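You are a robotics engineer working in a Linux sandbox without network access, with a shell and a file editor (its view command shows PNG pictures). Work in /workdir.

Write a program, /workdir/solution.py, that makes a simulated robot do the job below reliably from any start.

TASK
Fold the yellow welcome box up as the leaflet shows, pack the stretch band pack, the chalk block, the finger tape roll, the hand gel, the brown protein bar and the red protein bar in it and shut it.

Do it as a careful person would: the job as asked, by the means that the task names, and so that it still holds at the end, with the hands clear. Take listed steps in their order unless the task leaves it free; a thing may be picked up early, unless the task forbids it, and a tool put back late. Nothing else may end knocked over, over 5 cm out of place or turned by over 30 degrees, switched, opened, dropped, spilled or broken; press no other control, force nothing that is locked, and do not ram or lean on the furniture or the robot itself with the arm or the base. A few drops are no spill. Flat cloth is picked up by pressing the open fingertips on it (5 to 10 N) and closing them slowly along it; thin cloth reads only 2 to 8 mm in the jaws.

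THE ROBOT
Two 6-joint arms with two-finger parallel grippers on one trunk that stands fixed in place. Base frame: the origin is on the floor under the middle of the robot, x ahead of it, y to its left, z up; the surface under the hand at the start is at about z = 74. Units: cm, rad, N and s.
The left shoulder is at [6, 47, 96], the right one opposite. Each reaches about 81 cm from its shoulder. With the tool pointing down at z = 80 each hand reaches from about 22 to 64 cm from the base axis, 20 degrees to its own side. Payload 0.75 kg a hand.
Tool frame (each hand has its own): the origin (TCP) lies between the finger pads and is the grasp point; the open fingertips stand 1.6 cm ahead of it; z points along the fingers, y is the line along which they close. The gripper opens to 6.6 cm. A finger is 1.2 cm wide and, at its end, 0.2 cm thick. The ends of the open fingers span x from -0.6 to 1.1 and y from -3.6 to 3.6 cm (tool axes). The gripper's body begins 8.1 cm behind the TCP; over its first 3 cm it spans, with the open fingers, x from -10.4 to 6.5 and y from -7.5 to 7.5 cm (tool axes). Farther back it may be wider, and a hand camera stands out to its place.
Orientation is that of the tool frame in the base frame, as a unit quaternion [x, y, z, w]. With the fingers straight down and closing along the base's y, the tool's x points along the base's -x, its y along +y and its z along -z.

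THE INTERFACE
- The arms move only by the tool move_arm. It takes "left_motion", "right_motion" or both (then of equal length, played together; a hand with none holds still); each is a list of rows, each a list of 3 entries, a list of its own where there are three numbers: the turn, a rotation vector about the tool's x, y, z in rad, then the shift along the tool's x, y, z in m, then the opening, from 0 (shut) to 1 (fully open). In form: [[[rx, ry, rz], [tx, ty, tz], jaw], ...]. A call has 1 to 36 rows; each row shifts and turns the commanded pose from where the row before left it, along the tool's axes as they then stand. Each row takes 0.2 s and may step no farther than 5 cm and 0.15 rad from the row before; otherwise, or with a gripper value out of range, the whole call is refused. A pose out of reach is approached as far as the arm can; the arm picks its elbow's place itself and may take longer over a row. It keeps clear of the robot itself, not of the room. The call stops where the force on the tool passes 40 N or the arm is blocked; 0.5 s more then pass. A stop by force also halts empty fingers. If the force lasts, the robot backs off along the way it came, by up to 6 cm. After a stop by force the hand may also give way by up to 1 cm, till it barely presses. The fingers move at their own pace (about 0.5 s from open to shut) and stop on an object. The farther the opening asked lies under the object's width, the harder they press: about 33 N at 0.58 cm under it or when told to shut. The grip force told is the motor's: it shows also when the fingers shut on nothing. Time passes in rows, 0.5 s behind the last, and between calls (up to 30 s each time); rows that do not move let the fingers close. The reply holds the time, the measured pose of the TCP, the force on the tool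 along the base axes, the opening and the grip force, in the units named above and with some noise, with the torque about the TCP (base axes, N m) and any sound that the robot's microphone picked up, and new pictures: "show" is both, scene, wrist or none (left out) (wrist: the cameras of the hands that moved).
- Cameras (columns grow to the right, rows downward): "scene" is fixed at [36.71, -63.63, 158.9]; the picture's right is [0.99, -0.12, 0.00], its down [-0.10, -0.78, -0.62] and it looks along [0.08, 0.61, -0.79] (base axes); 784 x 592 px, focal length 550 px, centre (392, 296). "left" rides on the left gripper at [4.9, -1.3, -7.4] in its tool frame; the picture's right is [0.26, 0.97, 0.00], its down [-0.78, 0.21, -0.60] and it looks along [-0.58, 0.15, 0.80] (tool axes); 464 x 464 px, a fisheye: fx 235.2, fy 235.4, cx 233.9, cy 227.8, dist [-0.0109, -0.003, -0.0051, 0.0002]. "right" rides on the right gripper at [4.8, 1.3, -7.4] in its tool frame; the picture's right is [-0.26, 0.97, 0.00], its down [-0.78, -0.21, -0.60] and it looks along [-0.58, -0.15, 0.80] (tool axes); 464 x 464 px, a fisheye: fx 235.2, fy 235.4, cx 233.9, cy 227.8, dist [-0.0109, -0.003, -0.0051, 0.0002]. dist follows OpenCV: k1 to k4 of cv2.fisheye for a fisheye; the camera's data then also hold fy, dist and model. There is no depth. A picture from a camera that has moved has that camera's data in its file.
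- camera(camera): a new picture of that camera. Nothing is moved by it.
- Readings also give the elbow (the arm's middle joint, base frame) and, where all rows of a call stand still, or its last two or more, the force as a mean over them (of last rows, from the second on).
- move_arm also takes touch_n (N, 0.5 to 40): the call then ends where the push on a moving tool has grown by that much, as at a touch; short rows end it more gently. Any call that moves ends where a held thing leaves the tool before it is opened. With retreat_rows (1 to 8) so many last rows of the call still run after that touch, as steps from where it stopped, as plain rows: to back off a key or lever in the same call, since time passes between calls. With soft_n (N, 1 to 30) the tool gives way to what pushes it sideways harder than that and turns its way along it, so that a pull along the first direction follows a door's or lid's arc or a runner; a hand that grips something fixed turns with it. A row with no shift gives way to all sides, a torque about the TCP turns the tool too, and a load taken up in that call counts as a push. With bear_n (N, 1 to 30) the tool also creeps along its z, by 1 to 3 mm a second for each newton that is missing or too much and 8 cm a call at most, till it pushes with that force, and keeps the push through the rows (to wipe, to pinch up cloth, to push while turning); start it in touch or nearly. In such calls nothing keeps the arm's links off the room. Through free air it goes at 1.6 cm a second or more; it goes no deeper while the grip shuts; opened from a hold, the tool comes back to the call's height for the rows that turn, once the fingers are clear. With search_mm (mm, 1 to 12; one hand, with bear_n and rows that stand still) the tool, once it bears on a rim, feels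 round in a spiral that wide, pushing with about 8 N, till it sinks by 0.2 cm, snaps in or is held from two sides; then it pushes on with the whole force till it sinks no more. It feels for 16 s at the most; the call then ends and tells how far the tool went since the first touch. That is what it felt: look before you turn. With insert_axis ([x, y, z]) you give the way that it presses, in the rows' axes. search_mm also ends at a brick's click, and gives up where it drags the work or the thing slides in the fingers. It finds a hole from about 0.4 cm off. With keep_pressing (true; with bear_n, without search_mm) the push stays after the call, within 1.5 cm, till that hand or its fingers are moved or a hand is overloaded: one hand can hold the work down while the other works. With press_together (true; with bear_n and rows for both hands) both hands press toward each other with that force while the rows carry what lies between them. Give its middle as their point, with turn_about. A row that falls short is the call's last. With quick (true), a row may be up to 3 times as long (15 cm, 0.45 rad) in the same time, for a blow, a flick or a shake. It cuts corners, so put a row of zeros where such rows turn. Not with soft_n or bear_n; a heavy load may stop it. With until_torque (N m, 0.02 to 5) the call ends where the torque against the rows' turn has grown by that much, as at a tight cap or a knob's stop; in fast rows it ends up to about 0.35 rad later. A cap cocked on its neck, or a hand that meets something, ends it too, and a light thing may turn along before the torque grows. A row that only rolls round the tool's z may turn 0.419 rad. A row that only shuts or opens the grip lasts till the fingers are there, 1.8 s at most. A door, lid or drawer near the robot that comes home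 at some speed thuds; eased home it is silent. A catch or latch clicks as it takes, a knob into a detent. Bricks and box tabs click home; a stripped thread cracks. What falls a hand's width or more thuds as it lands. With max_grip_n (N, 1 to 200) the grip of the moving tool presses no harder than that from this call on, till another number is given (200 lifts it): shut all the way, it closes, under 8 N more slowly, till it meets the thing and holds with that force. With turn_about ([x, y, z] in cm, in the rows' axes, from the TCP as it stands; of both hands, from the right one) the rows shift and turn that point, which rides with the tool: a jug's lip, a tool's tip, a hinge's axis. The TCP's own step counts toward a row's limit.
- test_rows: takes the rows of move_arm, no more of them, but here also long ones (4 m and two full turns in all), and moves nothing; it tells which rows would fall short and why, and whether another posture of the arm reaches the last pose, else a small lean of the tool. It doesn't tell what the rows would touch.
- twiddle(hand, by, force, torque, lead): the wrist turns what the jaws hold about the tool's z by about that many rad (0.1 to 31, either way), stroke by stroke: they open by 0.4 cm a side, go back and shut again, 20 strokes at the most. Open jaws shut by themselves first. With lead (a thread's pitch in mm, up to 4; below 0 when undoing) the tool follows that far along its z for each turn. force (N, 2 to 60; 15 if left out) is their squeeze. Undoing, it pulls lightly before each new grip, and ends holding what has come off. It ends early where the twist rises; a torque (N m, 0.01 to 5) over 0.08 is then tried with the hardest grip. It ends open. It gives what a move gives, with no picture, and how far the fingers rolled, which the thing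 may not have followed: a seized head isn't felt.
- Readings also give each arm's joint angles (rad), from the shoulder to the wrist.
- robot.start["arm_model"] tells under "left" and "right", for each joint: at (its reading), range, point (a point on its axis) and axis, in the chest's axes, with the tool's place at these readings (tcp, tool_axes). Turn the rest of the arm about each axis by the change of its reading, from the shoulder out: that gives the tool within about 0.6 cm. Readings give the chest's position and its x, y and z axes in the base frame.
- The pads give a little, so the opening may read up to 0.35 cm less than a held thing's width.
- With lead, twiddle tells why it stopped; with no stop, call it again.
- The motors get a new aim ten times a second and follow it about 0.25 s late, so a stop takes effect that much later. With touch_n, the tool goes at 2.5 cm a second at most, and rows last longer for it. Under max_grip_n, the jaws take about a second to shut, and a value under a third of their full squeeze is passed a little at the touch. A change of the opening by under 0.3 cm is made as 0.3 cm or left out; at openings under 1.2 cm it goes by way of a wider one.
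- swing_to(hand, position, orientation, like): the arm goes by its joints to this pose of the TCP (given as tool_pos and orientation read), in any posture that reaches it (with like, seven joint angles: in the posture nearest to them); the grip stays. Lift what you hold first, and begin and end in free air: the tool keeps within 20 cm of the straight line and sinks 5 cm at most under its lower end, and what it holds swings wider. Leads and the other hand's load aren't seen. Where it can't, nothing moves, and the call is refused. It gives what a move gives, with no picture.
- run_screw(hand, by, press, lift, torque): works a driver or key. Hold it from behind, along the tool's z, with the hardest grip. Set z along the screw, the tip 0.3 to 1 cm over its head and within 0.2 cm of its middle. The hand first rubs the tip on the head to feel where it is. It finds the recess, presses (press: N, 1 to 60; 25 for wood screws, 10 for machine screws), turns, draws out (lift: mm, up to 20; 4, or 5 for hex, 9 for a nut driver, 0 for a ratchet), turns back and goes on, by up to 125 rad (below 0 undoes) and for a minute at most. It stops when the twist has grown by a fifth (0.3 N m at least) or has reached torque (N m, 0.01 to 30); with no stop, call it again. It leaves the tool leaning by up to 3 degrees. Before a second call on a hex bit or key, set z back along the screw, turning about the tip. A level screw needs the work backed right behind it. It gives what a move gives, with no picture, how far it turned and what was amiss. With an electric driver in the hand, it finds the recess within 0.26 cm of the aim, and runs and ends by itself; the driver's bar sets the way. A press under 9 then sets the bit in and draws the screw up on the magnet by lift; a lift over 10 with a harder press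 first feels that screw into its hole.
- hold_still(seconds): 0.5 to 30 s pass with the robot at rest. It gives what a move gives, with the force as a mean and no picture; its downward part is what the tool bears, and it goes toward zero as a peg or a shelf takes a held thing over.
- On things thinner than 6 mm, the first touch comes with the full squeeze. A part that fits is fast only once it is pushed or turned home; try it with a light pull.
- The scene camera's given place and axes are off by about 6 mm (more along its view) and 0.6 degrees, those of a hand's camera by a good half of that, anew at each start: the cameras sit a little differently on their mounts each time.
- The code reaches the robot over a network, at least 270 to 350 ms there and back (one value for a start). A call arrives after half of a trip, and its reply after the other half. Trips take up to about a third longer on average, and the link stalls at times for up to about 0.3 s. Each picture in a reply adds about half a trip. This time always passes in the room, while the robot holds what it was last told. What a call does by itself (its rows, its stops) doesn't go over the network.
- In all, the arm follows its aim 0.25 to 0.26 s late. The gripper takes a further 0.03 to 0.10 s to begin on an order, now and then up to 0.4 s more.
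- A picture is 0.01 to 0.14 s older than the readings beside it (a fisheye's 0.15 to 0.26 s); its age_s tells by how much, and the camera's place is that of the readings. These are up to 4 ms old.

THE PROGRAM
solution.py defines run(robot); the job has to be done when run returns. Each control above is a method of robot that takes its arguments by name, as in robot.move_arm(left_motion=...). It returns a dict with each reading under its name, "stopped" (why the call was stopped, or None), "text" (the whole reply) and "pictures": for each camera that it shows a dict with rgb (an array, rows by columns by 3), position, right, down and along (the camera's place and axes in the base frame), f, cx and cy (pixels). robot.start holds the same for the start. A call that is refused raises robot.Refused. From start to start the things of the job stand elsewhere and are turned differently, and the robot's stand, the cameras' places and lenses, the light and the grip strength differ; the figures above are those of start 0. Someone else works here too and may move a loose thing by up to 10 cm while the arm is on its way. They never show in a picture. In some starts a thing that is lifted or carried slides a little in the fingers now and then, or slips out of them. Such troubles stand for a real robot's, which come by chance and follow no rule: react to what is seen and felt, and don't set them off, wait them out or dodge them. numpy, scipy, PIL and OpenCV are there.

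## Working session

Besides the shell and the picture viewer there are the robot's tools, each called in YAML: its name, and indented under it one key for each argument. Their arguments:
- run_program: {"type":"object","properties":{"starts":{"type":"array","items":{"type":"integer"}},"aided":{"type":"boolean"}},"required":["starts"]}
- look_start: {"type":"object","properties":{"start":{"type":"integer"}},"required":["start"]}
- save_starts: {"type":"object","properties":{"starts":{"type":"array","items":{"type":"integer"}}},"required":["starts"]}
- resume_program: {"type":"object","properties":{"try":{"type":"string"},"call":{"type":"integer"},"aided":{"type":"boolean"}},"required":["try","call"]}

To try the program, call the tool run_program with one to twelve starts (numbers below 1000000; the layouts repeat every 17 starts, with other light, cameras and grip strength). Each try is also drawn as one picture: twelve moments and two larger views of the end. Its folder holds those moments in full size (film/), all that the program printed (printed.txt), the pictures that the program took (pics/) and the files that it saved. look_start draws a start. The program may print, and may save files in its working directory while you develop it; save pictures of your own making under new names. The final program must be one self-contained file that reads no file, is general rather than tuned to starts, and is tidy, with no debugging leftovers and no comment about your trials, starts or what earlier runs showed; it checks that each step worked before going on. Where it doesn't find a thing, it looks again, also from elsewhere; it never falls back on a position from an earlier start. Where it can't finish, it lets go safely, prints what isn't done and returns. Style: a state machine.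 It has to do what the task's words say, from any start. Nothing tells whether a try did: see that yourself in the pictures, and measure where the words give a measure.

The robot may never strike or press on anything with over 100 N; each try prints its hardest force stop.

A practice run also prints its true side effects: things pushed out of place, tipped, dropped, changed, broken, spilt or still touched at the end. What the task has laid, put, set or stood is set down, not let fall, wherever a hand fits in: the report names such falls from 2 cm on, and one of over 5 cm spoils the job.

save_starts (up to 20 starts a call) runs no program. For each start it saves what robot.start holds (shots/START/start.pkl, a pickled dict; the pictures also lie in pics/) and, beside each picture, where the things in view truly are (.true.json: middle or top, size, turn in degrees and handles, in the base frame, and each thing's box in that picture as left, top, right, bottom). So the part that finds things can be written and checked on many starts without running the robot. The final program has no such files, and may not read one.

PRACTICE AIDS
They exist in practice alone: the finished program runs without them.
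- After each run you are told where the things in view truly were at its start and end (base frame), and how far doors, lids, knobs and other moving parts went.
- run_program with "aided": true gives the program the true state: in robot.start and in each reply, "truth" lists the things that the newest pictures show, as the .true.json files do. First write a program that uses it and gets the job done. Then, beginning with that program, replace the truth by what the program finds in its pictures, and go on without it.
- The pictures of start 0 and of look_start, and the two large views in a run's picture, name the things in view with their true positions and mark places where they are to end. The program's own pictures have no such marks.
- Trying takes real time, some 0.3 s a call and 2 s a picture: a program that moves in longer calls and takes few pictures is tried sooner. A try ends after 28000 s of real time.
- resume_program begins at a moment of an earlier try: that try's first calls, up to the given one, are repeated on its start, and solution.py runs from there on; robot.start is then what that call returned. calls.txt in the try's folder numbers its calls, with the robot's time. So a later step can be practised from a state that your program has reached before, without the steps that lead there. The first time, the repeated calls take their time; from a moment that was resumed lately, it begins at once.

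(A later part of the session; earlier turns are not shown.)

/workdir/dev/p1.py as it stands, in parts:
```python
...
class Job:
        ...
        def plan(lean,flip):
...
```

```bash
cd /workdir && cat dev/things.py dev/packer.py
```

```text
Thing = namedtuple('Thing', 'name size squeeze symmetry slot looks')
Lying = namedtuple('Lying', 'p heading misfit', defaults=(0.0,))
LAYER = 2.3
THINGS = [
    Thing('stretch band pack', (8.2, 4.6, 2.1), 9, 180, (-0.3, -2.6, 0.0, -90),
          lambda red, blue, light: (red < -0.3) & (blue < -0.03) & (blue > 0.75 * red)),
    Thing('chalk block', (5.2, 5.2, 2.3), 9, 90, (-6.0, -1.0, 0.0, 0),
          lambda red, blue, light: (np.abs(red + 0.1) < 0.12) & (np.abs(blue - 0.22) < 0.125) & (light > -0.75)),
    Thing('finger tape roll', (4.9, 4.9, 2.4), 7, 15, (6.1, -1.0, 0.0, 0),
          lambda red, blue, light: (red < -0.15) & (blue > 0.3 - 0.2 * red)),
    Thing('hand gel', (5.7, 3.3, 2.0), 7, 180, (-0.3, -2.2, LAYER, -90),
          lambda red, blue, light: (red < -0.28) & (blue > 0.0) & (blue < 0.15 - 0.2 * red)),
    Thing('brown protein bar', (9.8, 3.1, 1.8), 4, 180, (-5.9, -1.2, LAYER, -90),
          lambda red, blue, light: (red > 0.11) & (red < 0.55) & (np.abs(blue + 0.08) < 0.25) & (light < -0.45)),
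    Thing('red protein bar', (9.8, 3.1, 1.8), 4, 180, (5.7, -1.2, LAYER, -90),
          lambda red, blue, light: (red > 0.4) & (blue > 0.1))]


def find_thing(view, table, thing, floor=TABLE):
    """Patches of the thing's colour as places where it may lie, the one that best fits its size first.

    Print and glare may split the patch of a long thing, so neighbouring patches are also tried together."""
    mask = (thing.looks(*np.moveaxis(view.tint - table, -1, 0)) & (view.light > 18)).astype(np.uint8)
    mask = cv2.morphologyEx(mask, cv2.MORPH_OPEN, np.ones((3, 3), np.uint8))
    mask = cv2.morphologyEx(mask, cv2.MORPH_CLOSE, np.ones((5, 5), np.uint8))
    patches = [patch for patch in cv2.findContours(mask, cv2.RETR_EXTERNAL, cv2.CHAIN_APPROX_NONE)[0] if cv2.contourArea(patch) > 60]
    halves = [pair for pair in combinations(patches, 2) if thing.symmetry == 180
              and sum(map(cv2.contourArea, pair)) > 0.4 * cv2.contourArea(cv2.convexHull(np.vstack(pair)))]
    found = []
    for outline in patches + [np.vstack(pair) for pair in halves]:
        rays = view.rays(outline[:, 0].astype(float))
        if rays[:, 2].max() > -0.35:
            continue
        shadows = [cv2.convexHull((view.eye + rays * (z - view.eye[2]) / rays[:, 2:])[:, :2].astype(np.float32))
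                   for z in (floor, floor + thing.size[2])]
        area, footprint = cv2.intersectConvexConvex(*shadows)
        if area < 3:
            continue
        centre, sides, heading = cv2.minAreaRect(footprint)
        full = np.prod(sides) * (np.pi / 4 if thing.symmetry < 90 else 1)
        misfit = abs(max(sides) - thing.size[0]) / 2 + abs(min(sides) - thing.size[1]) + 3 * abs(area / full - 1)
        found.append(Lying(np.array([*centre, floor]), heading + 90 * (sides[1] > sides[0]), misfit))
    return sorted(found, key=lambda lying: lying.misfit)


def cover(mask, view, thing, lying, rim):
    reach = np.array(thing.size) * [0.5, 0.5, 1] + [rim, 0.5, 0]
    corners = (np.array(list(product((-1, 1), (-1, 1), (0, 1)))) * reach) @ spin(UP, lying.heading).T + lying.p
    cv2.fillConvexPoly(mask, cv2.convexHull(view.project(corners).astype(np.int32)), 1)


class Room:
    """What some views show to be free around a thing that is to be picked up."""

    def __init__(self, views, table, box, thing, lying):
        self.views, self.floor, self.bare, self.low = views, lying.p[2], [], []
        for view in views:
            tint = view.tint - table
            card = (view.card > 0.5) & (cv2.dilate(silhouette(view, box, PANELS), np.ones((15, 15), np.uint8)) > 0)
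            mask = ((np.abs(tint[..., :2]).max(-1) < 0.13) & (tint[..., 2] > -0.8) | card).astype(np.uint8)
            cover(mask, view, thing, lying, 0.5)
            self.bare.append(self.distances(mask, 5))
            for other in THINGS:
                for seen in find_thing(view, table, other):
                    if seen.misfit < 1.5:
                        cover(mask, view, other, seen, 1.7)
            self.low.append(self.distances(mask, 9))

    @staticmethod
    def distances(mask, speck):
        mask = cv2.morphologyEx(mask, cv2.MORPH_CLOSE, np.ones((speck, speck), np.uint8))
        return cv2.distanceTransform(mask, cv2.DIST_L2, 3) - cv2.distanceTransform(1 - mask, cv2.DIST_L2, 3)

    def clearance(self, maps, points):
        return np.max([np.where(view.shows(view.project(points)), view.sample(distance, view.project(points)[None])[0], -30)
                       * np.linalg.norm(points - view.eye, axis=1) / view.focal[0] for view, distance in zip(self.views, maps)], 0)

    def under(self, body):
        return np.c_[body[:, :2], np.full(len(body), self.floor)]

    def for_fingers(self, body):
        """How much bare table or card there is around the place under each of some balls."""
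        return self.clearance(self.bare, self.under(body)) - body[:, 3]

    def for_hand(self, body):
        """How far some balls are from anything that may be taller than the things to pack."""
        return np.maximum(self.clearance(self.low, self.under(body)), self.clearance(self.low, body[:, :3])) - body[:, 3]


def slot_in(box, thing):
    u, v, z, heading = thing.slot
    return Lying(box(u, v, CARD + z), box.yaw + heading)


def grasp_pose(lying, turn, lean, jaw, shift=0.0):
    """The jaws across a thing, their tips just over what it lies on, leant and shifted along it."""
    ahead = spin(UP, lying.heading + turn) @ U
    R = tool_axes(leaning(ahead, lean), x=-ahead)
    return Pose(R, lying.p + ahead * shift + UP * 0.65 - R @ (FINGER_TIP.mean(0) * [1, 0, 1]), jaw)


LOOKOUTS = ((-6, 25), (9, 25), (0, 2), (-10, 12), (15, 12), (0, 33), (19, 24), (16, 0), (-14, 0))


class Packer(Folder):
    """Finding the things, and carrying them into the box."""

    def __init__(self, robot):
        super().__init__(robot)
        self.overviews, self.first_places, self.last_held = {}, {}, {}
        self.packed = []
        self.set_down = None

    def patches(self, view, thing, floor, misfit):
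        return [lying for lying in find_thing(view, self.left.table_tint, thing, floor) if lying.misfit < misfit]

    def seen_again(self, view, thing, lying, misfit):
        return next((seen for seen in self.patches(view, thing, lying.p[2], misfit) if apart(seen.p, lying.p) < 2.0), None)

    def supports(self, point):
        """The heights at which a thing may lie flat at this place, the lowest first."""
        u, v, _ = (point - self.box.p) @ self.box.R
        return [TABLE] if abs(u) > 10.6 or abs(v) > 8.6 else [TABLE + CARD, TABLE + CARD + LAYER]

    def seek(self, arm, thing):
        """Look for a thing in front of the box, then around and in it; closer pictures must agree.

        One that has been handled may have fallen askew, and is looked for first where the jaws last were at it."""
        handled = thing in self.last_held
        spots = [tuple((self.last_held[thing] - self.box.p) @ self.box.R)[:2]] if handled else []
        for spot in (*spots, *LOOKOUTS):
            if spot not in self.overviews:
                self.overviews[spot] = self.view_down(arm, self.box(*spot), 17)
            for rough in self.patches(self.overviews[spot], thing, TABLE + handled, 4.5 if spot in spots else 2.0 + handled)[:2]:
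                if handled and spot in spots and apart(rough.p, self.last_held[thing]) > 14:
                    continue
                lying, views = (self.range_on if handled else self.look_closer)(arm, thing, rough)
                if lying:
                    return lying, [*views, *self.overviews.values()]
        raise Setback(f'the {thing.name} is not to be seen')

    def view_over(self, arm, point):
        return self.view_down(arm, point * [1, 1, 0] + UP * TABLE - level(point - arm.kin.shoulder) * 4, 15)

    def look_closer(self, arm, thing, rough):
        for aside in (0, 4, -4):
            view = self.view_over(arm, rough.p + self.box.R[:, 1] * aside)
            lying = self.seen_again(view, thing, rough, 1.2)
            if lying:
                return lying, [view]
        return None, []

    def range_on(self, arm, thing, rough):
        """Where a thing lies and how high, from two pictures."""
        middle = rough.p - self.box.R[:, 1] * 4 * (len(self.supports(rough.p)) > 1)
        views = [self.view_over(arm, middle + self.box.R[:, 0] * aside) for aside in (5, -5)]
        pairs = [pair for floor in TABLE + np.arange(-0.4, 5, 0.2)
                 for pair in product(*[self.patches(view, thing, floor, 5.0) for view in views])
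                 if max(apart(seen.p, rough.p) for seen in pair) < 3.5]
        pair = min(pairs, key=lambda pair: apart(pair[0].p, pair[1].p) + (pair[0].misfit + pair[1].misfit) / 10, default=None)
        if pair is None or apart(pair[0].p, pair[1].p) > 1.0:
            return None, views
        lying = min(pair, key=lambda seen: seen.misfit)._replace(p=(pair[0].p + pair[1].p) / 2)
        for floor in self.supports(lying.p):
            if abs(lying.p[2] - floor) < 0.7 or lying.p[2] < floor < TABLE + 1:
                return lying._replace(p=np.r_[lying.p[:2], floor]), views
        return lying, views

    def room_beside(self, box, lying, thing):
        """How wide the gap is between a box and a thing outside it, and the way from the thing to the box."""
        middle = (lying.p - box.p) @ box.R
        way = box.R @ np.r_[middle[:2].clip([-10.8, -8.8], [10.8, 8.8]) - middle[:2], 0]
        half = np.abs(unit(way) @ spin(UP, lying.heading))[:2] @ thing.size[:2] / 2
        return np.linalg.norm(way) - half, unit(way)

    def make_room(self, arm, thing, lying, place):
        """Slide the box away from a thing that lies too close to it, or back if it is far from its place."""
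        home = flat_box(*place, self.box.folds)
        goal = self.box if self.lies_near(place, 6.5) else home
        gap, way = self.room_beside(goal, lying, thing)
        if self.supports(lying.p) == [TABLE] and gap < 3.2:
            aside = goal.p + way * (4.5 - gap) - home.p
            goal = flat_box(*(home.p + unit(aside) * min(np.linalg.norm(aside), 5.5))[:2], goal.yaw, goal.folds)
        if apart(goal.p, self.box.p) < 1.2:
            return False
        self.haul(arm, goal)
        self.overviews.clear()
        return True

    def carry(self, arm, thing, lying, views):
        self.first_places.setdefault(thing, lying)
        width = thing.size[1]
        room = Room(views, arm.table_tint, self.box, thing, lying)

        def poses(turn, flip, lean, play, shift):
            return [grasp_pose(lying, turn, lean, min(width + play, FULL_OPENING), shift),
                    grasp_pose(slot_in(self.box, thing), flip, lean, width + 0.6, shift)]

        def dislike(turn, flip, lean, play, shift):
            pick = poses(turn, flip, lean, play, shift)[0]
            roll = 1 + level(pick.R[:, 0]) @ level(pick.p - arm.kin.shoulder)
            body = balls(arm, [pick])[0]
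            fingers, hand = room.for_fingers(body[:FINGER_BALL_COUNT]), body[FINGER_BALL_COUNT:][:6]
            sunk = np.minimum(-room.for_hand(hand), TABLE + 9 - hand[:, 2] + hand[:, 3])
            lengthwise = abs(np.sin(np.radians(turn))) * (lying.misfit > 1.5)
            return (abs(lean - 10) / 40 + roll / 3 + (roll > 1.6) / 2 + flip / 360 - play * 1.4 + abs(shift) / 2.5 + 2 * lengthwise
                    - min(*fingers, 0.5) / 2 - min(*fingers[:2], 0) * 2 + max(*sunk, 0) / 2)
        shifts = np.array([0, -0.2, 0.2, -0.39, 0.39]) * thing.size[0] if thing.symmetry == 180 else [0]
        options = product(range(0, 360, thing.symmetry), (0, 180), range(-30, 31, 5), (1.5, 0.8), shifts)
        option = choose(dislike, candidates(arm, options, poses, self.box, far=max(FAR_LIMIT, lying.p[0] + 4)))
        self.travel(arm, above(poses(*option)[0], self.box))
        seen = self.still_there(arm, thing, lying)
        if seen.misfit < lying.misfit * 2 + 1:
            twist = (seen.heading - lying.heading + thing.symmetry / 2) % thing.symmetry - thing.symmetry / 2
            lying = Lying(seen.p, lying.heading + twist * (thing.symmetry >= 90), lying.misfit)
        pick = poses(*option)[0]
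        self.pick_up(arm, thing, lying, pick)
        if abs(arm.opening - width) > 0.6 or lying.p[2] not in self.supports(lying.p):
            self.lay_flat(arm, thing, min(lying.p[2] - self.supports(lying.p)[0], 2.5))
            raise Setback(f'the {thing.name} lay askew')
        self.travel(arm, above(poses(*option)[1], self.box)._replace(jaw=0.0))
        view = self.view(arm)
        if abs(arm.opening - width) > 0.8:
            raise Setback(f'the {thing.name} has slipped out of the jaws')
        self.locate(view)
        put = poses(*option)[1]
        self.set_down = (thing, put._replace(p=put.p - self.slide(arm, view, thing, pick, lying)))
        self.put_down(arm)

    def still_there(self, arm, thing, lying):
        seen = self.seen_again(self.view(arm), thing, lying, max(lying.misfit * 2 + 3, 5.0 * (thing in self.last_held)))
        if seen is None:
            raise Setback(f'the {thing.name} has moved')
        return seen

    def pick_up(self, arm, thing, lying, pose):
        self.hover(arm, pose)
        self.still_there(arm, thing, lying)
        self.last_held.setdefault(thing, pose.p)
        for stage in (raised(pose, 0.7), pose):
            self.go(arm, stage, step=0.9)
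            if arm.held_up > 0.65:
                raise Setback(f'a finger does not get down beside the {thing.name}')
        self.go(arm, Pose(jaw=0.0), rest=3, max_grip_n=thing.squeeze)
        self.set_down = (thing, pose)
        if not thing.size[2] - 0.6 < arm.opening < thing.size[1] + 1.0:
            raise Setback(f'the jaws miss the {thing.name}')

    def lay_flat(self, arm, thing, hang):
        """Put a thing that hangs askew in the jaws back where it first lay; if it is held on edge, the hand tilts to tip it over."""
        on_edge = arm.opening < thing.size[1] - 0.6

        def poses(turn, bank):
            R, p, jaw, _ = grasp_pose(self.first_places[thing], turn, 0, FULL_OPENING)
            R = spin(R[:, 0], bank) @ R
            return [Pose(R, p + UP * (1.5 * on_edge + hang / 2) + level(R[:, 2]) * thing.size[1] / 2 * on_edge, jaw)]
        option = choose(lambda *option: (poses(*option)[0].R[:, 0] - poses(*option)[0].R[:, 2]) @ (U + V) / 2,
                        candidates(arm, product((0, 180), (-42, 42) if on_edge else (0,)), poses, self.box))
        pose = poses(*option)[0]._replace(jaw=0.0)
        self.go(arm, raised(above(Pose(*arm.aim, 0.0), self.box), hang))
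        self.travel(arm, raised(above(pose, self.box), hang))
        self.set_down = (thing, pose)
        self.put_down(arm, FULL_OPENING)

    def slide(self, arm, view, thing, pick, lying):
        """How far a held thing has slid along the jaws."""
        held = arm.p + arm.R @ ((lying.p - pick.p) @ pick.R)
        along = level(arm.R[:, 0])
        for seen in self.patches(view, thing, held[2], 0.8)[:1]:
            if 0.8 < np.linalg.norm(seen.p - held) < 3:
                return along * ((seen.p - held) @ along)
        return np.zeros(3)

    def hover(self, arm, pose):
        self.go(arm, above(pose, self.box), above(pose, self.box, 0.4))
        self.rig.settle(arm)

    def put_down(self, arm, play=0.7):
        """Set what the jaws hold down at the place meant for it, and let go."""
        thing, pose = self.set_down
        pose = pose._replace(jaw=0.0)
        if arm.opening > 1 and np.linalg.norm(arm.p - pose.p) > 1:
            if apart(arm.p, pose.p) > 4 or arm.lost:
                self.travel(arm, above(pose, self.box))
            self.hover(arm, pose)
            self.go(arm, pose, step=0.9)
        self.set_down, self.last_held[thing] = None, arm.p
        self.rig.go(arm, Pose(jaw=min(arm.opening + play, FULL_OPENING)), rest=1)
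        self.rig.go(arm, above(Pose(*arm.aim), self.box), Pose(jaw=FULL_OPENING), step=2, max_grip_n=200)

    def is_packed(self, arm, thing):
        """Whether a thing lies at its place, and clear of where the lid's wings come down."""
        slot = slot_in(self.box, thing)
        for view_of in (self.view, lambda arm: self.view_over(arm, slot.p - self.box.R[:, 1] * 4)):
            for seen in self.patches(view_of(arm), thing, slot.p[2], 1.5):
                u, v, _ = (seen.p - slot.p) @ self.box.R
                if abs(u) < 1.3 and abs(v) < 1.8 and abs(thing.slot[0] + u) + thing.size[1] / 2 < 9.5:
                    return True
        return False
```

```bash
cd /workdir && cat dev/dbg.py; cat st.sh sh.sh pk.sh rl.sh; ls runs | tail -14; ls runs/110_start155
```

```text
import pickle, copy, traceback, time
np.set_printoptions(precision=2, suppress=True, linewidth=200)
LOG=[]; TRUTH={}; MARKS={}; BASE=[0]; DBG={}; OUT=[]; COUNT=[0]
_print=print
def log(*a,end='\n'): OUT.append(' '.join(str(np.round(x,2) if isinstance(x,float) else x) for x in a)+end)
def print(*a):
    import sys
    e=sys.exc_info()[1]
    log('!!',N(),*a); _print(N(),*a)
    if isinstance(e,(ValueError,cv2.error)): log(traceback.format_exc()); _print('EXC',traceback.format_exc()[-600:])
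def short(n): return n.replace('yellow welcome box','').strip().replace('right ','near ').replace('left ','far ').replace('wall top','rim').replace(' wall','').replace('lid flap','tuck').replace('lid ','')
def N(): return '#%d'%(BASE[0]+COUNT[0])
class Counted:
    def __init__(s,r): s.r=r; s.start=r.start; s.Refused=r.Refused
    def __getattr__(s,k):
        f=getattr(s.r,k)
        def call(**kw):
            if SHOW[0] and k=='move_arm': kw['show']='scene' if SHOW[0]=='scene' and 'show' not in kw else 'both'
            COUNT[0]+=1; reply=f(**kw)
            if 'truth' in reply: TRUTH.update({short(t['name']):t for t in reply['truth']})
            return reply
        return call
SHOW=[False]; JOB=[None]
_take=Rig.take
def _t(self,reply):
    r=_take(self,reply); h=JOB[0].hands
    LOG.append(dict(reply,n=BASE[0]+COUNT[0],box=(h.box.R,h.box.p,dict(h.box.folds)),aim={a.name:a.aim for a in self.arms},cal={a.name:(a.offset,a.camera_shift,a.camera_turn,a.table_tint) for a in self.arms}))
    if reply['stopped']: print('STOP',reply['stopped'][:130])
    for l in reply['text'].split('\n'):
        if 'heard' in l: log(N(),l[-110:])
        if 'out of reach' in l: print(l[-110:])
    return r
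Rig.take=_t
_move=Rig.move
def _m(self,ways,**o):
    r=_move(self,ways,**o)
    who=[f.name for f in traceback.extract_stack() if f.name not in('_m','go','move','<module>')][-1]
    if who not in('travel','picture','lift','settle','hover','_tr'):
        log(N(),who,*['%s d %s F %s op %.2f'%(a.name[0],a.p-a.aim[1],np.round(a.force),a.opening) for a in ways],tru() if SHOW[0] else '')
    return r
Rig.move=_m
def tru():
    t={short(t['name']):t for t in JOB[0].hands.rig.reply.get('truth',[])}; b=t.get('')
    return 'T %s %s'%(b and '%.1f %.1f %.0f/%d'%(*b['centre'][:2],(b['yaw']+360)%360-180,b['tilt']),' '.join('%s=%.0f'%(''.join(w[0] for w in k.split()) if ' ' in k else k,v['now']) for k,v in sorted(t.items()) if 'now' in v and abs(v['now'])>0.7))
_fit=fit_outline
def fit_outline(*a,**k):
    r=_fit(*a,**k); DBG.setdefault('q',[]).append(round(r[1],2)); return r
_locate=Hands.locate
def _l(s,view,folds=(),shapes=({},)):
    DBG['q']=[]
    try: return _locate(s,view,folds,shapes)
    finally: b=s.box; log(N(),'  V',b.p[:2],'%.1f'%b.yaw,'q',*DBG['q'],{k:round(b.folds[k]) for k in list(folds)+['inner']*(len(shapes)>1)},tru())
Hands.locate=_l
_lsq=least_squares
def least_squares(*a,**k):
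    r=_lsq(*a,**k); DBG['cal']=r.cost; return r
_cal=Hands.calibrate
def _c(s):
    DBG['q']=[]
    try: _cal(s)
    finally: log(N(),'cal',DBG.get('cal'),*DBG['q'],s.box.p,s.box.yaw,tru())
Hands.calibrate=_c
_choose=choose
def choose(dislike,*groups):
    t0=time.process_time(); v=_choose(dislike,*groups); k=0; sp=[]
    for g in groups:
        n=len(g[0].option); sp+=[c.spare for c in g if list(c.option)==v[k:k+n]][:1]; k+=n
    who=traceback.extract_stack()[-2].name
    if who not in('view_down',): log(N(),'  choose',who,v,np.array(sp),'%.1fs'%(time.process_time()-t0))
    return v
def _show(tag,thing,r):
    t=TRUTH.get(thing.name)
    log(N(),'  '+tag,thing.name[:6],r and (np.round(r.p,1).tolist(),round(r.heading),round(float(r.misfit),1)),'T',t and (t['centre'],t['yaw'],t.get('tilt')))
_again=Packer.seen_again
def _li(s,view,thing,lying,misfit):
    r=_again(s,view,thing,lying,misfit); _show('I',thing,r); return r
Packer.seen_again=_li
_range=Packer.range_on
def _ra(s,arm,thing,rough):
    r=_range(s,arm,thing,rough); _show('S',thing,r[0]); return r
Packer.range_on=_ra
_isp=Packer.is_packed
def _ip(s,arm,thing):
    r=_isp(s,arm,thing); t=TRUTH.get(thing.name); b=TRUTH.get('')
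    if t and b: log(N(),'  P',thing.name[:6],r,'off',np.round((np.array(t['centre'])-b['centre'])@spin(UP,b['yaw']+180)-[*thing.slot[:2],0],1),'yaw',(t['yaw']-b['yaw'])%180,'tilt',t.get('tilt'))
    return r
Packer.is_packed=_ip
DROPS={}
_travel=Hands.travel
def _tr(s,arm,pose):
    who=traceback.extract_stack()[-2].name
    if who=='carry' and s.set_down and DROPS.get(s.set_down[0].name[:3]):
        v=DROPS[s.set_down[0].name[:3]].pop(0); rows=arm.rows
        def cut(way,step,turn):
            out=[]
            for p in way:
                (R0,p0)=arm.aim; n=1+int(np.linalg.norm(p.p-p0)/1.0); w=rotvec(R0.T@p.R)
                for t in np.arange(1,n+1)/n:
                    q=Pose(R0@rot(w*t),p0+(p.p-p0)*t,0.0)
                    if q.p[2]>TABLE+9.5 and ((q.p-s.box.p)@s.box.R)[1]<v:
                        out+=rows([q],step,turn); arm.jaw=6.6; return out+rows([Pose(p=q.p+unit(p.p-p0)*1.5)],step,turn)+rows([Pose()],step,turn)
                out+=rows([p],step,turn)
            return out
        arm.rows=cut
        try: _travel(s,arm,pose)
        except Setback: pass
        finally: del arm.rows
        raise Setback('DROPPED at v=%.1f'%v)
    return _travel(s,arm,pose)
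Hands.travel=_tr
def mark(job,name):
    h=job.hands; k=name; i=1
    while k in MARKS: i+=1; k='%s%d'%(name,i)
    MARKS[k]=copy.deepcopy(dict(call=BASE[0]+COUNT[0],truth=TRUTH,box=(h.box.R,h.box.p,dict(h.box.folds)),holder=h.holder and h.holder.name,clicks=h.rig.clicks,
        ease=h.ease,placed=h.placed,packed=[t.name for t in h.packed],state=name,job={k:v for k,v in job.__dict__.items() if k not in('robot','hands','left','right','state','unsure')},
        arms=[({k:v for k,v in a.__dict__.items() if k!='kin'},a.kin.__dict__) for a in h.rig.arms]))
    log('== MARK',k,N(),'t=%.0f'%h.rig.reply.get('time_s',0))
def restore(robot,m):
    job=object.__new__(Job); h=job.hands=object.__new__(Packer); g=h.rig=object.__new__(Rig); job.robot=g.robot=robot; g.reply=robot.start; arms=[]
    for d,k in m['arms']:
        a=object.__new__(Arm); a.__dict__.update(d); a.kin=object.__new__(Kinematics); a.kin.__dict__.update(k); arms.append(a)
    g.arms=tuple(arms); g.left,g.right=h.left,h.right=job.left,job.right=arms; h.box=Box(*m['box']); TRUTH.update(m['truth']); BASE[0]=m['call']
    h.holder=m['holder'] and getattr(h,m['holder']); g.clicks=m['clicks']; h.ease=m['ease']; h.placed=m.get('placed'); h.packed=[t for t in THINGS if t.name in m['packed']]; h.overviews={}; h.set_down=None; h.first_places={}; h.last_held={}
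    job.__dict__.update(m['job']); job.unsure=None; job.peaks.setdefault('front',100); job.state=getattr(job,{'crease_rim':'raise_front'}.get(m['state'],m['state'])); JOB[0]=job
    return job
def resume(robot,run,name): return restore(robot,pickle.load(open('/workdir/runs/%s/marks.pkl'%run,'rb'))[name])
def _wrap(name):
    f=getattr(Job,name)
    def g(self):
        if self.state.__name__==name:
            mark(self,name); SHOW[0]=name in SHOW_IN
            if name==STOP_AT: return None
        return f(self)
    g.__name__=name; setattr(Job,name,g)
for _n in [n for n,f in Job.__dict__.items() if callable(f) and n not in('__init__','run','let_go','recover','crease') and f.__code__.co_argcount==1]: _wrap(_n)
RESUME=None; STOP_AT=None; SHOW_IN=(); SCRIPT=None
def run(robot):
    robot=Counted(robot)
    try:
        if RESUME: job=resume(robot,*RESUME)
        else:
            TRUTH.update({short(t['name']):t for t in robot.start.get('truth',[])}); job=JOB[0]=Job(robot)
        SCRIPT(job) if SCRIPT else job.run()
    finally:
        pickle.dump([robot.start]+LOG,open('log.pkl','wb')); pickle.dump(MARKS,open('marks.pkl','wb')); open('dbg.txt','w').write(''.join(OUT))
#!/bin/bash
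# one line per try: troubles and roll results
for d in runs/$1*; do python3 - "$d" <<'P'
import sys,re
d=sys.argv[1]; L=open(d+'/dbg.txt').read().split('\n'); out=[]; mark=''
for l in L:
    if 'MARK' in l: mark=l.split()[2]
    g=lambda k:(re.findall(r' %s=(-?\d+)'%k,l) or ['-'])[0]
    if ' V ' in l and mark=='raise_front' and "'front'" in l: out.append('s%s/%s'%(g('fs'),g('ns')))
    if ' V ' in l and mark.startswith('roll_front') and "'inner'" in l: out.append('f%s r%s i%s'%(g('front'),g('rim'),g('inner')))
    if 'heard' in l and 'click' in l: out.append('%dx click@%s'%(l.count('click'),mark[:4]))
    if l.startswith('!!') and 'packed and shut' not in l: out.append('['+l[3:75]+']')
print(d[5:],' '.join(out),re.findall(r't=\d+',' '.join(L))[-1])
P
done
#!/bin/bash
cut -c1-${3:-210} runs/$1*/dbg.txt | sed 's/ [fn][bf]e=[-0-9]*//g; s/ [fn]s=[0-9]*//g' | grep -v 'set_to_work [lr]' | head -${2:-40}
#!/bin/bash
sed -n '/MARK pack[0-9]* /,/MARK finish/p' runs/$1*/dbg.txt | sed 's/ [fn][bf]e=[-0-9]*//g; s/ [fn]s=[0-9]*//g' | grep -v "^#[0-9]*   V\|tuck_lid\|press_lid\|MARK\|let_go\|op 6.[56][0-9] $" | awk '/put_down|pick_up|straddle|haul/{ if ($0 !~ /F \[[^]]*[0-9][0-9]\.\]/) next } /  I /{ if ($4!="None" && $5!="None" && $0 !~ /None T/) {if (seen[$3 $(NF-1) $(NF-4)]++) next} } {print}' | cut -c1-${2:-150}
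#!/bin/bash
# roll steps: v/z error, front, ear, inner, rim
sed -n '/MARK roll_front/,$p' runs/$1*/dbg.txt | grep -v choose | python3 -c "
import sys,re
o=[]
for l in sys.stdin:
    m=re.search(r'^#(\d+).* l d \[\s*(\S+)\s+(\S+)\s+(\S+)\s*\] F \[\s*(\S+)\s+(\S+)\s+(\S+)\s*\].* T (.*)',l)
    g=lambda k:(re.findall(r' %s=(-?\d+)'%k,l) or ['-'])[0]
    if m: o.append('%s %+.1f %+.1f F%s,%s f%s e%s r%s i%s'%(m[1],float(m[3]),float(m[4]),m[6][:-1],m[7][:-1],g('front'),g('ffe'),g('rim'),g('inner')))
    elif ' V ' in l: o.append('V%s f%s r%s i%s'%(l[:4],g('front'),g('rim'),g('inner')))
    elif l[:2] in('!!','==') or 'heard' in l: o.append(l.strip()[-50:])
for i in range(0,len(o),4): print(' | '.join(o[i:i+4]))
"
108_start149
109_start6
110_start155
110_start156
110_start157
110_start158
110_start160
110_start161
110_start162
110_start163
110_start164
110_start165
110_start166
110_start167
calls.txt
dbg.txt
film
film.png
log.pkl
marks.pkl
pics
printed.txt
solution.py
```

View /workdir/runs/110_start155/film.png

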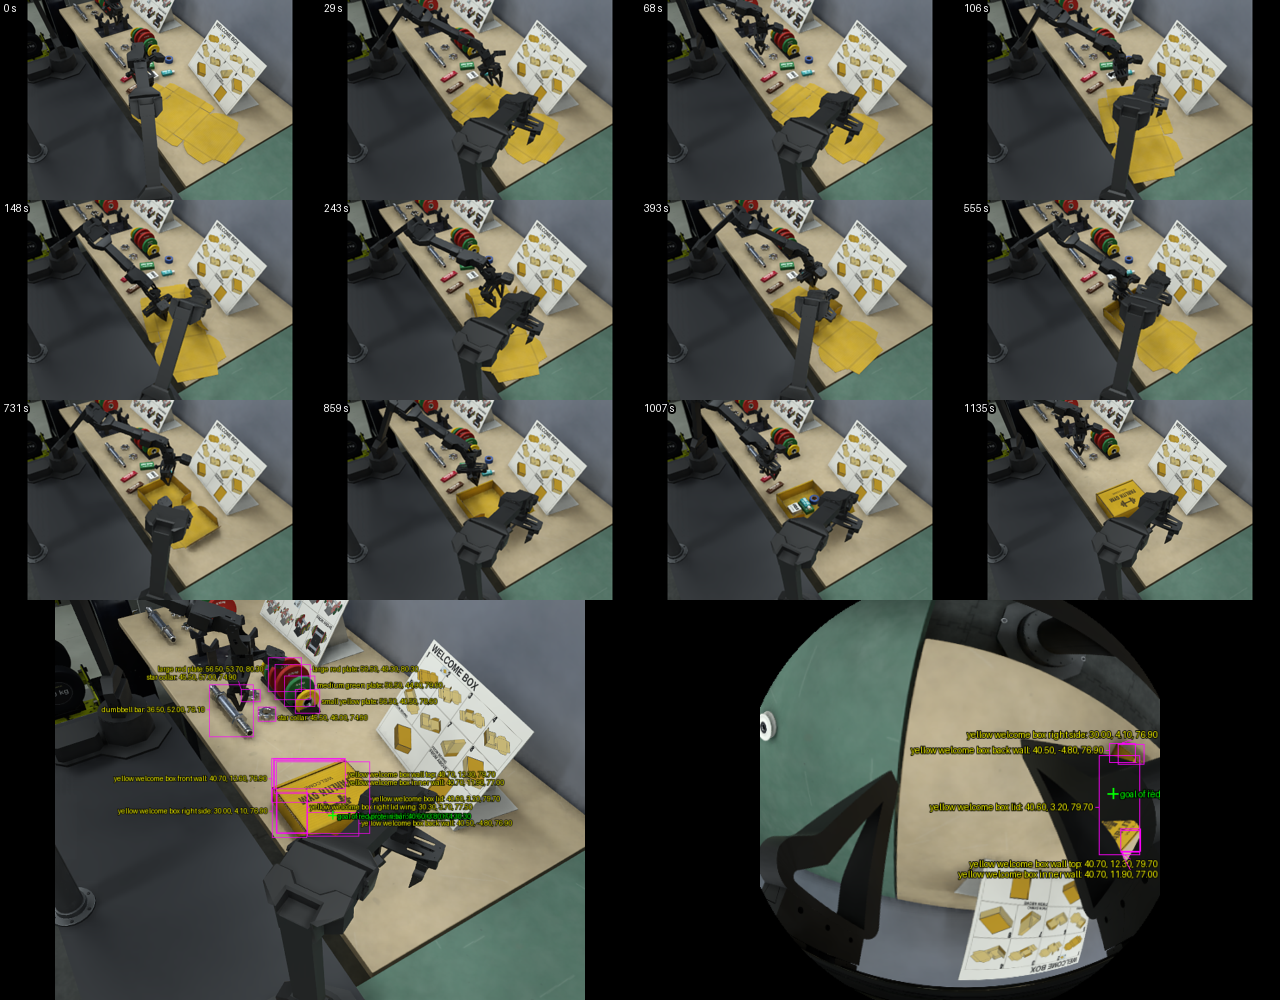

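```bash
cd /workdir && cat > fin.sh <<'E'
#!/bin/bash
cd /workdir/dev; cat motion.py box.py sight.py plan.py things.py hands.py packer.py job.py > ../solution.py; python3 -m py_compile ../solution.py; wc ../solution.py; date
E
chmod +x fin.sh; ./fin.sh; awk 'length>130' solution.py | wc -l; awk 'length>120' solution.py | wc -l; python3 -m pyflakes solution.py 2>&1 | head; ./st.sh 110
```

```text
 1910 11543 95560 ../solution.py
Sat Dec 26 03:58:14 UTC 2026
14
44
python3.13: No module named pyflakes
110_start155 [#134 turn_ears: the jaws miss the far front ear] s92/- f90 r76 i102 2x click@lock t=1127
110_start156 s90/- f90 r79 i100 2x click@lock t=1128
110_start157 s-/90 2x click@roll f90 r80 i99 [#359 STOP stopped in row 5 (left hand): the held thing left the tool; th] [#359 pack: an arm was stopped] t=1114
110_start158 s88/89 f90 r78 i101 2x click@lock t=1095
110_start160 s91/89 2x click@roll f90 r80 i99 [#349 pack: the chalk block has moved] t=1140
110_start161 s91/- f90 r79 i100 2x click@lock t=1053
110_start162 s90/- 2x click@roll f90 r80 i99 [#323 pack: the chalk block has moved] t=1075
110_start163 s92/- f90 r76 i103 2x click@lock [#328 STOP stopped in row 6 (left hand): the held thing left the tool; th] [#328 pack: an arm was stopped] t=1168
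110_start164 s88/88 2x click@roll f90 r80 i100 t=1026
110_start165 s88/- f90 r78 i101 2x click@lock [#418 pack: the red protein bar is not to be seen] t=1110
110_start166 s89/- f90 r77 i102 2x click@lock [#413 STOP stopped in row 5 (left hand): the held thing left the tool; th] [#413 pack: an arm was stopped] [#436 STOP stopped in row 6 (left hand): the held thing left the tool; th] [#436 pack: an arm was stopped] [#459 STOP stopped in row 8 (left hand): the held thing left the tool; th] [#459 pack: an arm was stopped] t=1184
110_start167 s88/90 [#190 STOP stopped in row 4 (left hand): the held thing left the tool; th] f90 r77 i102 2x click@lock t=1114
```

run_program:
  starts: [168,169,170,171,172,173,174,175,176,177,178,179]

```text
start 168: the program ran to its end; ended at 1082 s after 455 calls; force stops 0; side effects: none; picture: runs/111_start168/film.png
truly, at the start (base frame, cm): yellow welcome box middle [43.1, -2.2, 74.1], turned 180.0 degrees; stretch band pack middle [49.1, 32.2, 75.0], turned -7.0 degrees; yellow welcome box inside top [43.1, -2.4, 74.3], turned 180.0 degrees; chalk block middle [47.5, 23.5, 75.1], turned -77.0 degrees; finger tape roll middle [59.0, 34.5, 75.2], turned -85.0 degrees; hand gel middle [59.7, 23.9, 75.0], turned 19.0 degrees; brown protein bar middle [33.2, 21.9, 74.9], turned 8.0 degrees; red protein bar middle [33.4, 32.0, 74.9], turned 13.0 degrees; yellow welcome box right side middle [29.7, -2.2, 74.1], turned to 0.0 degrees (shut 90.0, open 0.0); small yellow plate middle [56.5, 40.5, 78.6], turned 0.0 degrees; medium green plate middle [56.5, 44.9, 79.6], turned 0.0 degrees; star collar middle [45.5, 46.0, 74.9], turned -56.0 degrees; yellow welcome box right back ear middle [29.7, -13.5, 74.1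], turned to 0.0 degrees (shut 90.0, open 0.0); yellow welcome box right front ear middle [29.8, 9.0, 74.1], turned to -0.0 degrees (shut 90.0, open 0.0); large red plate middle [56.5, 49.3, 80.3], turned 0.0 degrees; dumbbell bar middle [36.5, 52.0, 76.1], turned 89.0 degrees
truly, at the end (base frame, cm): yellow welcome box inside top [40.7, 4.7, 74.3], turned -180.0 degrees; yellow welcome box wall top middle [40.7, 13.2, 79.7], turned to 84.6 degrees (shut 90.0, open 0.0); yellow welcome box front wall middle [40.7, 13.5, 76.9], turned to 89.5 degrees (shut 90.0, open 0.0); star collar middle [45.5, 46.0, 74.9], turned -56.0 degrees; yellow welcome box inner wall middle [40.7, 12.8, 77.0], turned to 94.6 degrees (shut 90.0, open 0.0); dumbbell bar middle [36.5, 52.0, 76.1], turned 89.0 degrees; yellow welcome box lid flap middle [40.7, 12.4, 76.8], turned to 85.7 degrees (shut 90.0, open 0.0); small yellow plate middle [56.5, 40.5, 78.6], turned 0.0 degrees; medium green plate middle [56.5, 44.9, 79.6], turned 0.0 degrees; large red plate middle [56.5, 49.3, 80.3], turned 0.0 degrees; yellow welcome box right side middle [30.1, 4.8, 76.9], turned to 89.8 degrees (shut 90.0, open 0.0); yellow welcome box lid middle [40.7, 4.1, 79.4], turned to 94.1 degrees (shut 90.0, open 0.0); yellow welcome box right lid wing middle [30.5, 4.4, 77.2], turned to 89.8 degrees (shut 90.0, open 0.0); star collar middle [45.5, 57.0, 74.9], turned -90.0 degrees; yellow welcome box back wall middle [40.8, -3.9, 76.9], turned to 87.8 degrees (shut 90.0, open 0.0); large red plate middle [56.5, 53.7, 80.3], turned 0.0 degrees
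truly, parts that move: yellow welcome box right side turns from 90 (shut) to 0 (open) degrees: 0 at the start, 0 to 152.6 on the way, 89.8 at the end; yellow welcome box right back ear turns from 90 (shut) to 0 (open) degrees: 0 at the start, -50.7 to 149.5 on the way, 89.5 at the end; yellow welcome box right front ear turns from 90 (shut) to 0 (open) degrees: -0 at the start, -50.8 to 150.3 on the way, 89.6 at the end; yellow welcome box right lid wing turns from 90 (shut) to 0 (open) degrees: 0 at the start, 0 to 152.7 on the way, 89.8 at the end; yellow welcome box lid flap turns from 90 (shut) to 0 (open) degrees: 0 at the start, 0 to 116.1 on the way, 85.7 at the end; yellow welcome box lid turns from 90 (shut) to 0 (open) degrees: 0 at the start, -0.1 to 94.1 on the way, 94.1 at the end; yellow welcome box back wall turns from 90 (shut) to 0 (open) degrees: -0 at the start, -0.2 to 90.5 on the way, 87.8 at the end; yellow welcome box front wall turns from 90 (shut) to 0 (open) degrees: -0 at the start, -0.1 to 90.5 on the way, 89.5 at the end
pack: the red protein bar has moved
The box is folded, packed and shut.

start 169: the program ran to its end; ended at 1067 s after 452 calls; force stops 0; side effects: none; picture: runs/111_start169/film.png
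truly, at the start (base frame, cm): yellow welcome box middle [44.6, -0.1, 74.1], turned -163.0 degrees; stretch band pack middle [49.7, 33.5, 75.0], turned 4.0 degrees; yellow welcome box inside top [44.6, -0.3, 74.3], turned -163.0 degrees; chalk block middle [45.5, 26.5, 75.1], turned -96.0 degrees; finger tape roll middle [59.8, 29.1, 75.2], turned -82.0 degrees; hand gel middle [54.5, 22.5, 75.0], turned 5.0 degrees; brown protein bar middle [33.7, 23.1, 74.9], turned 20.0 degrees; red protein bar middle [35.0, 31.8, 74.9], turned -14.0 degrees; yellow welcome box inner wall middle [39.5, 16.7, 74.1], turned to -0.0 degrees (shut 90.0, open 0.0); yellow welcome box wall top middle [40.4, 13.8, 74.1], turned to -0.0 degrees (shut 90.0, open 0.0); star collar middle [45.5, 46.0, 74.9], turned -56.0 degrees; dumbbell bar middle [36.5, 52.0, 76.1], turned 89.0 degrees; small yellow plate middle [56.5, 40.5, 78.6], turned 0.0 degrees; yellow welcome box front wall middle [41.3, 10.8, 74.1], turned to -0.0 degrees (shut 90.0, open 0.0); medium green plate middle [56.5, 44.9, 79.6], turned 0.0 degrees; yellow welcome box right side middle [31.7, -4.0, 74.1], turned to 0.0 degrees (shut 90.0, open 0.0)
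truly, at the end (base frame, cm): yellow welcome box inside top [40.7, 4.1, 74.3], turned 180.0 degrees; yellow welcome box wall top middle [40.7, 12.6, 79.7], turned to 84.5 degrees (shut 90.0, open 0.0); yellow welcome box front wall middle [40.7, 12.9, 76.9], turned to 89.5 degrees (shut 90.0, open 0.0); yellow welcome box inner wall middle [40.7, 12.2, 77.0], turned to 94.7 degrees (shut 90.0, open 0.0); yellow welcome box lid flap middle [40.7, 11.8, 76.7], turned to 85.4 degrees (shut 90.0, open 0.0); dumbbell bar middle [36.5, 52.0, 76.1], turned 89.0 degrees; small yellow plate middle [56.5, 40.5, 78.6], turned 0.0 degrees; medium green plate middle [56.5, 44.9, 79.6], turned 0.0 degrees; yellow welcome box right side middle [30.1, 4.3, 76.9], turned to 89.9 degrees (shut 90.0, open 0.0); large red plate middle [56.5, 49.3, 80.3], turned 0.0 degrees; yellow welcome box lid middle [40.7, 3.5, 79.3], turned to 94.5 degrees (shut 90.0, open 0.0); yellow welcome box right lid wing middle [30.6, 3.8, 77.2], turned to 91.6 degrees (shut 90.0, open 0.0); yellow welcome box back wall middle [40.7, -4.5, 76.9], turned to 87.8 degrees (shut 90.0, open 0.0); star collar middle [45.5, 57.0, 74.9], turned -90.0 degrees; large red plate middle [56.5, 53.7, 80.3], turned 0.0 degrees; yellow welcome box left side middle [51.3, 4.2, 76.9], turned to 91.2 degrees (shut 90.0, open 0.0)
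truly, parts that move: yellow welcome box inner wall turns from 90 (shut) to 0 (open) degrees: -0 at the start, -0 to 109.9 on the way, 94.7 at the end; yellow welcome box wall top turns from 90 (shut) to 0 (open) degrees: -0 at the start, -0 to 97.4 on the way, 84.5 at the end; yellow welcome box front wall turns from 90 (shut) to 0 (open) degrees: -0 at the start, -0.1 to 90 on the way, 89.5 at the end; yellow welcome box right side turns from 90 (shut) to 0 (open) degrees: 0 at the start, 0 to 149.9 on the way, 89.9 at the end; yellow welcome box right lid wing turns from 90 (shut) to 0 (open) degrees: 0 at the start, 0 to 155.8 on the way, 91.6 at the end; yellow welcome box right back ear turns from 90 (shut) to 0 (open) degrees: 0 at the start, -40.6 to 149.4 on the way, 89.5 at the end; yellow welcome box lid turns from 90 (shut) to 0 (open) degrees: 0 at the start, -1.1 to 94.5 on the way, 94.5 at the end; yellow welcome box lid flap turns from 90 (shut) to 0 (open) degrees: 0 at the start, 0 to 120.4 on the way, 85.4 at the end
The box is folded, packed and shut.

start 170: the program ran to its end; ended at 1160 s after 496 calls; force stops 0; side effects: none; picture: runs/111_start170/film.png
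truly, at the start (base frame, cm): yellow welcome box middle [43.5, -4.7, 74.1], turned 175.0 degrees; stretch band pack middle [49.8, 33.3, 75.0], turned 0.0 degrees; yellow welcome box inside top [43.4, -4.9, 74.3], turned 175.0 degrees; chalk block middle [46.4, 23.7, 75.1], turned -64.0 degrees; finger tape roll middle [63.5, 34.5, 75.2], turned -74.0 degrees; hand gel middle [57.1, 26.1, 75.0], turned -20.0 degrees; brown protein bar middle [32.9, 22.7, 74.9], turned -3.0 degrees; red protein bar middle [36.6, 33.2, 74.9], turned -24.0 degrees; medium green plate middle [56.5, 44.9, 79.6], turned 0.0 degrees; small yellow plate middle [56.5, 40.5, 78.6], turned 0.0 degrees; large red plate middle [56.5, 49.3, 80.3], turned 0.0 degrees; star collar middle [45.5, 46.0, 74.9], turned -56.0 degrees; large red plate middle [56.5, 53.7, 80.3], turned 0.0 degrees; dumbbell bar middle [36.5, 52.0, 76.1], turned 89.0 degrees; medium green plate middle [56.5, 58.1, 79.6], turned 0.0 degrees; yellow welcome box right side middle [30.1, -3.5, 74.1], turned to 0.0 degrees (shut 90.0, open 0.0)
truly, at the end (base frame, cm): yellow welcome box inside top [41.0, 2.9, 74.3], turned -179.0 degrees; yellow welcome box wall top middle [40.8, 11.4, 79.7], turned to 83.6 degrees (shut 90.0, open 0.0); star collar middle [45.5, 46.0, 74.9], turned -56.0 degrees; dumbbell bar middle [36.5, 52.0, 76.1], turned 89.0 degrees; yellow welcome box front wall middle [40.8, 11.8, 76.9], turned to 89.5 degrees (shut 90.0, open 0.0); yellow welcome box inner wall middle [40.8, 11.1, 77.0], turned to 95.6 degrees (shut 90.0, open 0.0); yellow welcome box lid flap middle [40.8, 10.6, 76.8], turned to 86.0 degrees (shut 90.0, open 0.0); small yellow plate middle [56.5, 40.5, 78.6], turned 0.0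 degrees; medium green plate middle [56.5, 44.9, 79.6], turned 0.0 degrees; yellow welcome box back wall middle [41.2, -5.7, 76.9], turned to 87.9 degrees (shut 90.0, open 0.0); large red plate middle [56.5, 49.3, 80.3], turned 0.0 degrees; star collar middle [45.5, 57.0, 74.9], turned -90.0 degrees; yellow welcome box right side middle [30.4, 2.8, 76.9], turned to 89.6 degrees (shut 90.0, open 0.0); yellow welcome box right lid wing middle [31.0, 2.4, 77.2], turned to 95.3 degrees (shut 90.0, open 0.0); yellow welcome box lid middle [41.0, 2.4, 79.4], turned to 93.9 degrees (shut 90.0, open 0.0); large red plate middle [56.5, 53.7, 80.3], turned 0.0 degrees
truly, parts that move: yellow welcome box right side turns from 90 (shut) to 0 (open) degrees: 0 at the start, 0 to 149.7 on the way, 89.6 at the end; yellow welcome box right lid wing turns from 90 (shut) to 0 (open) degrees: 0 at the start, 0 to 161.3 on the way, 95.3 at the end; yellow welcome box lid flap turns from 90 (shut) to 0 (open) degrees: 0 at the start, 0 to 117.9 on the way, 86 at the end; yellow welcome box lid turns from 90 (shut) to 0 (open) degrees: 0 at the start, 0 to 93.9 on the way, 93.9 at the end; yellow welcome box front wall turns from 90 (shut) to 0 (open) degrees: -0 at the start, -0.1 to 90.5 on the way, 89.5 at the end; yellow welcome box right front ear turns from 90 (shut) to 0 (open) degrees: -0 at the start, -39.8 to 150.2 on the way, 89.6 at the end; yellow welcome box wall top turns from 90 (shut) to 0 (open) degrees: -0 at the start, -0 to 97.7 on the way, 83.6 at the end; yellow welcome box back wall turns from 90 (shut) to 0 (open) degrees: -0 at the start, -1.4 to 89.1 on the way, 87.9 at the end
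lock_front: the box has moved
The box is folded, packed and shut.

start 171: the program ran to its end; ended at 1125 s after 476 calls; force stops 0; side effects: none; picture: runs/111_start171/film.png
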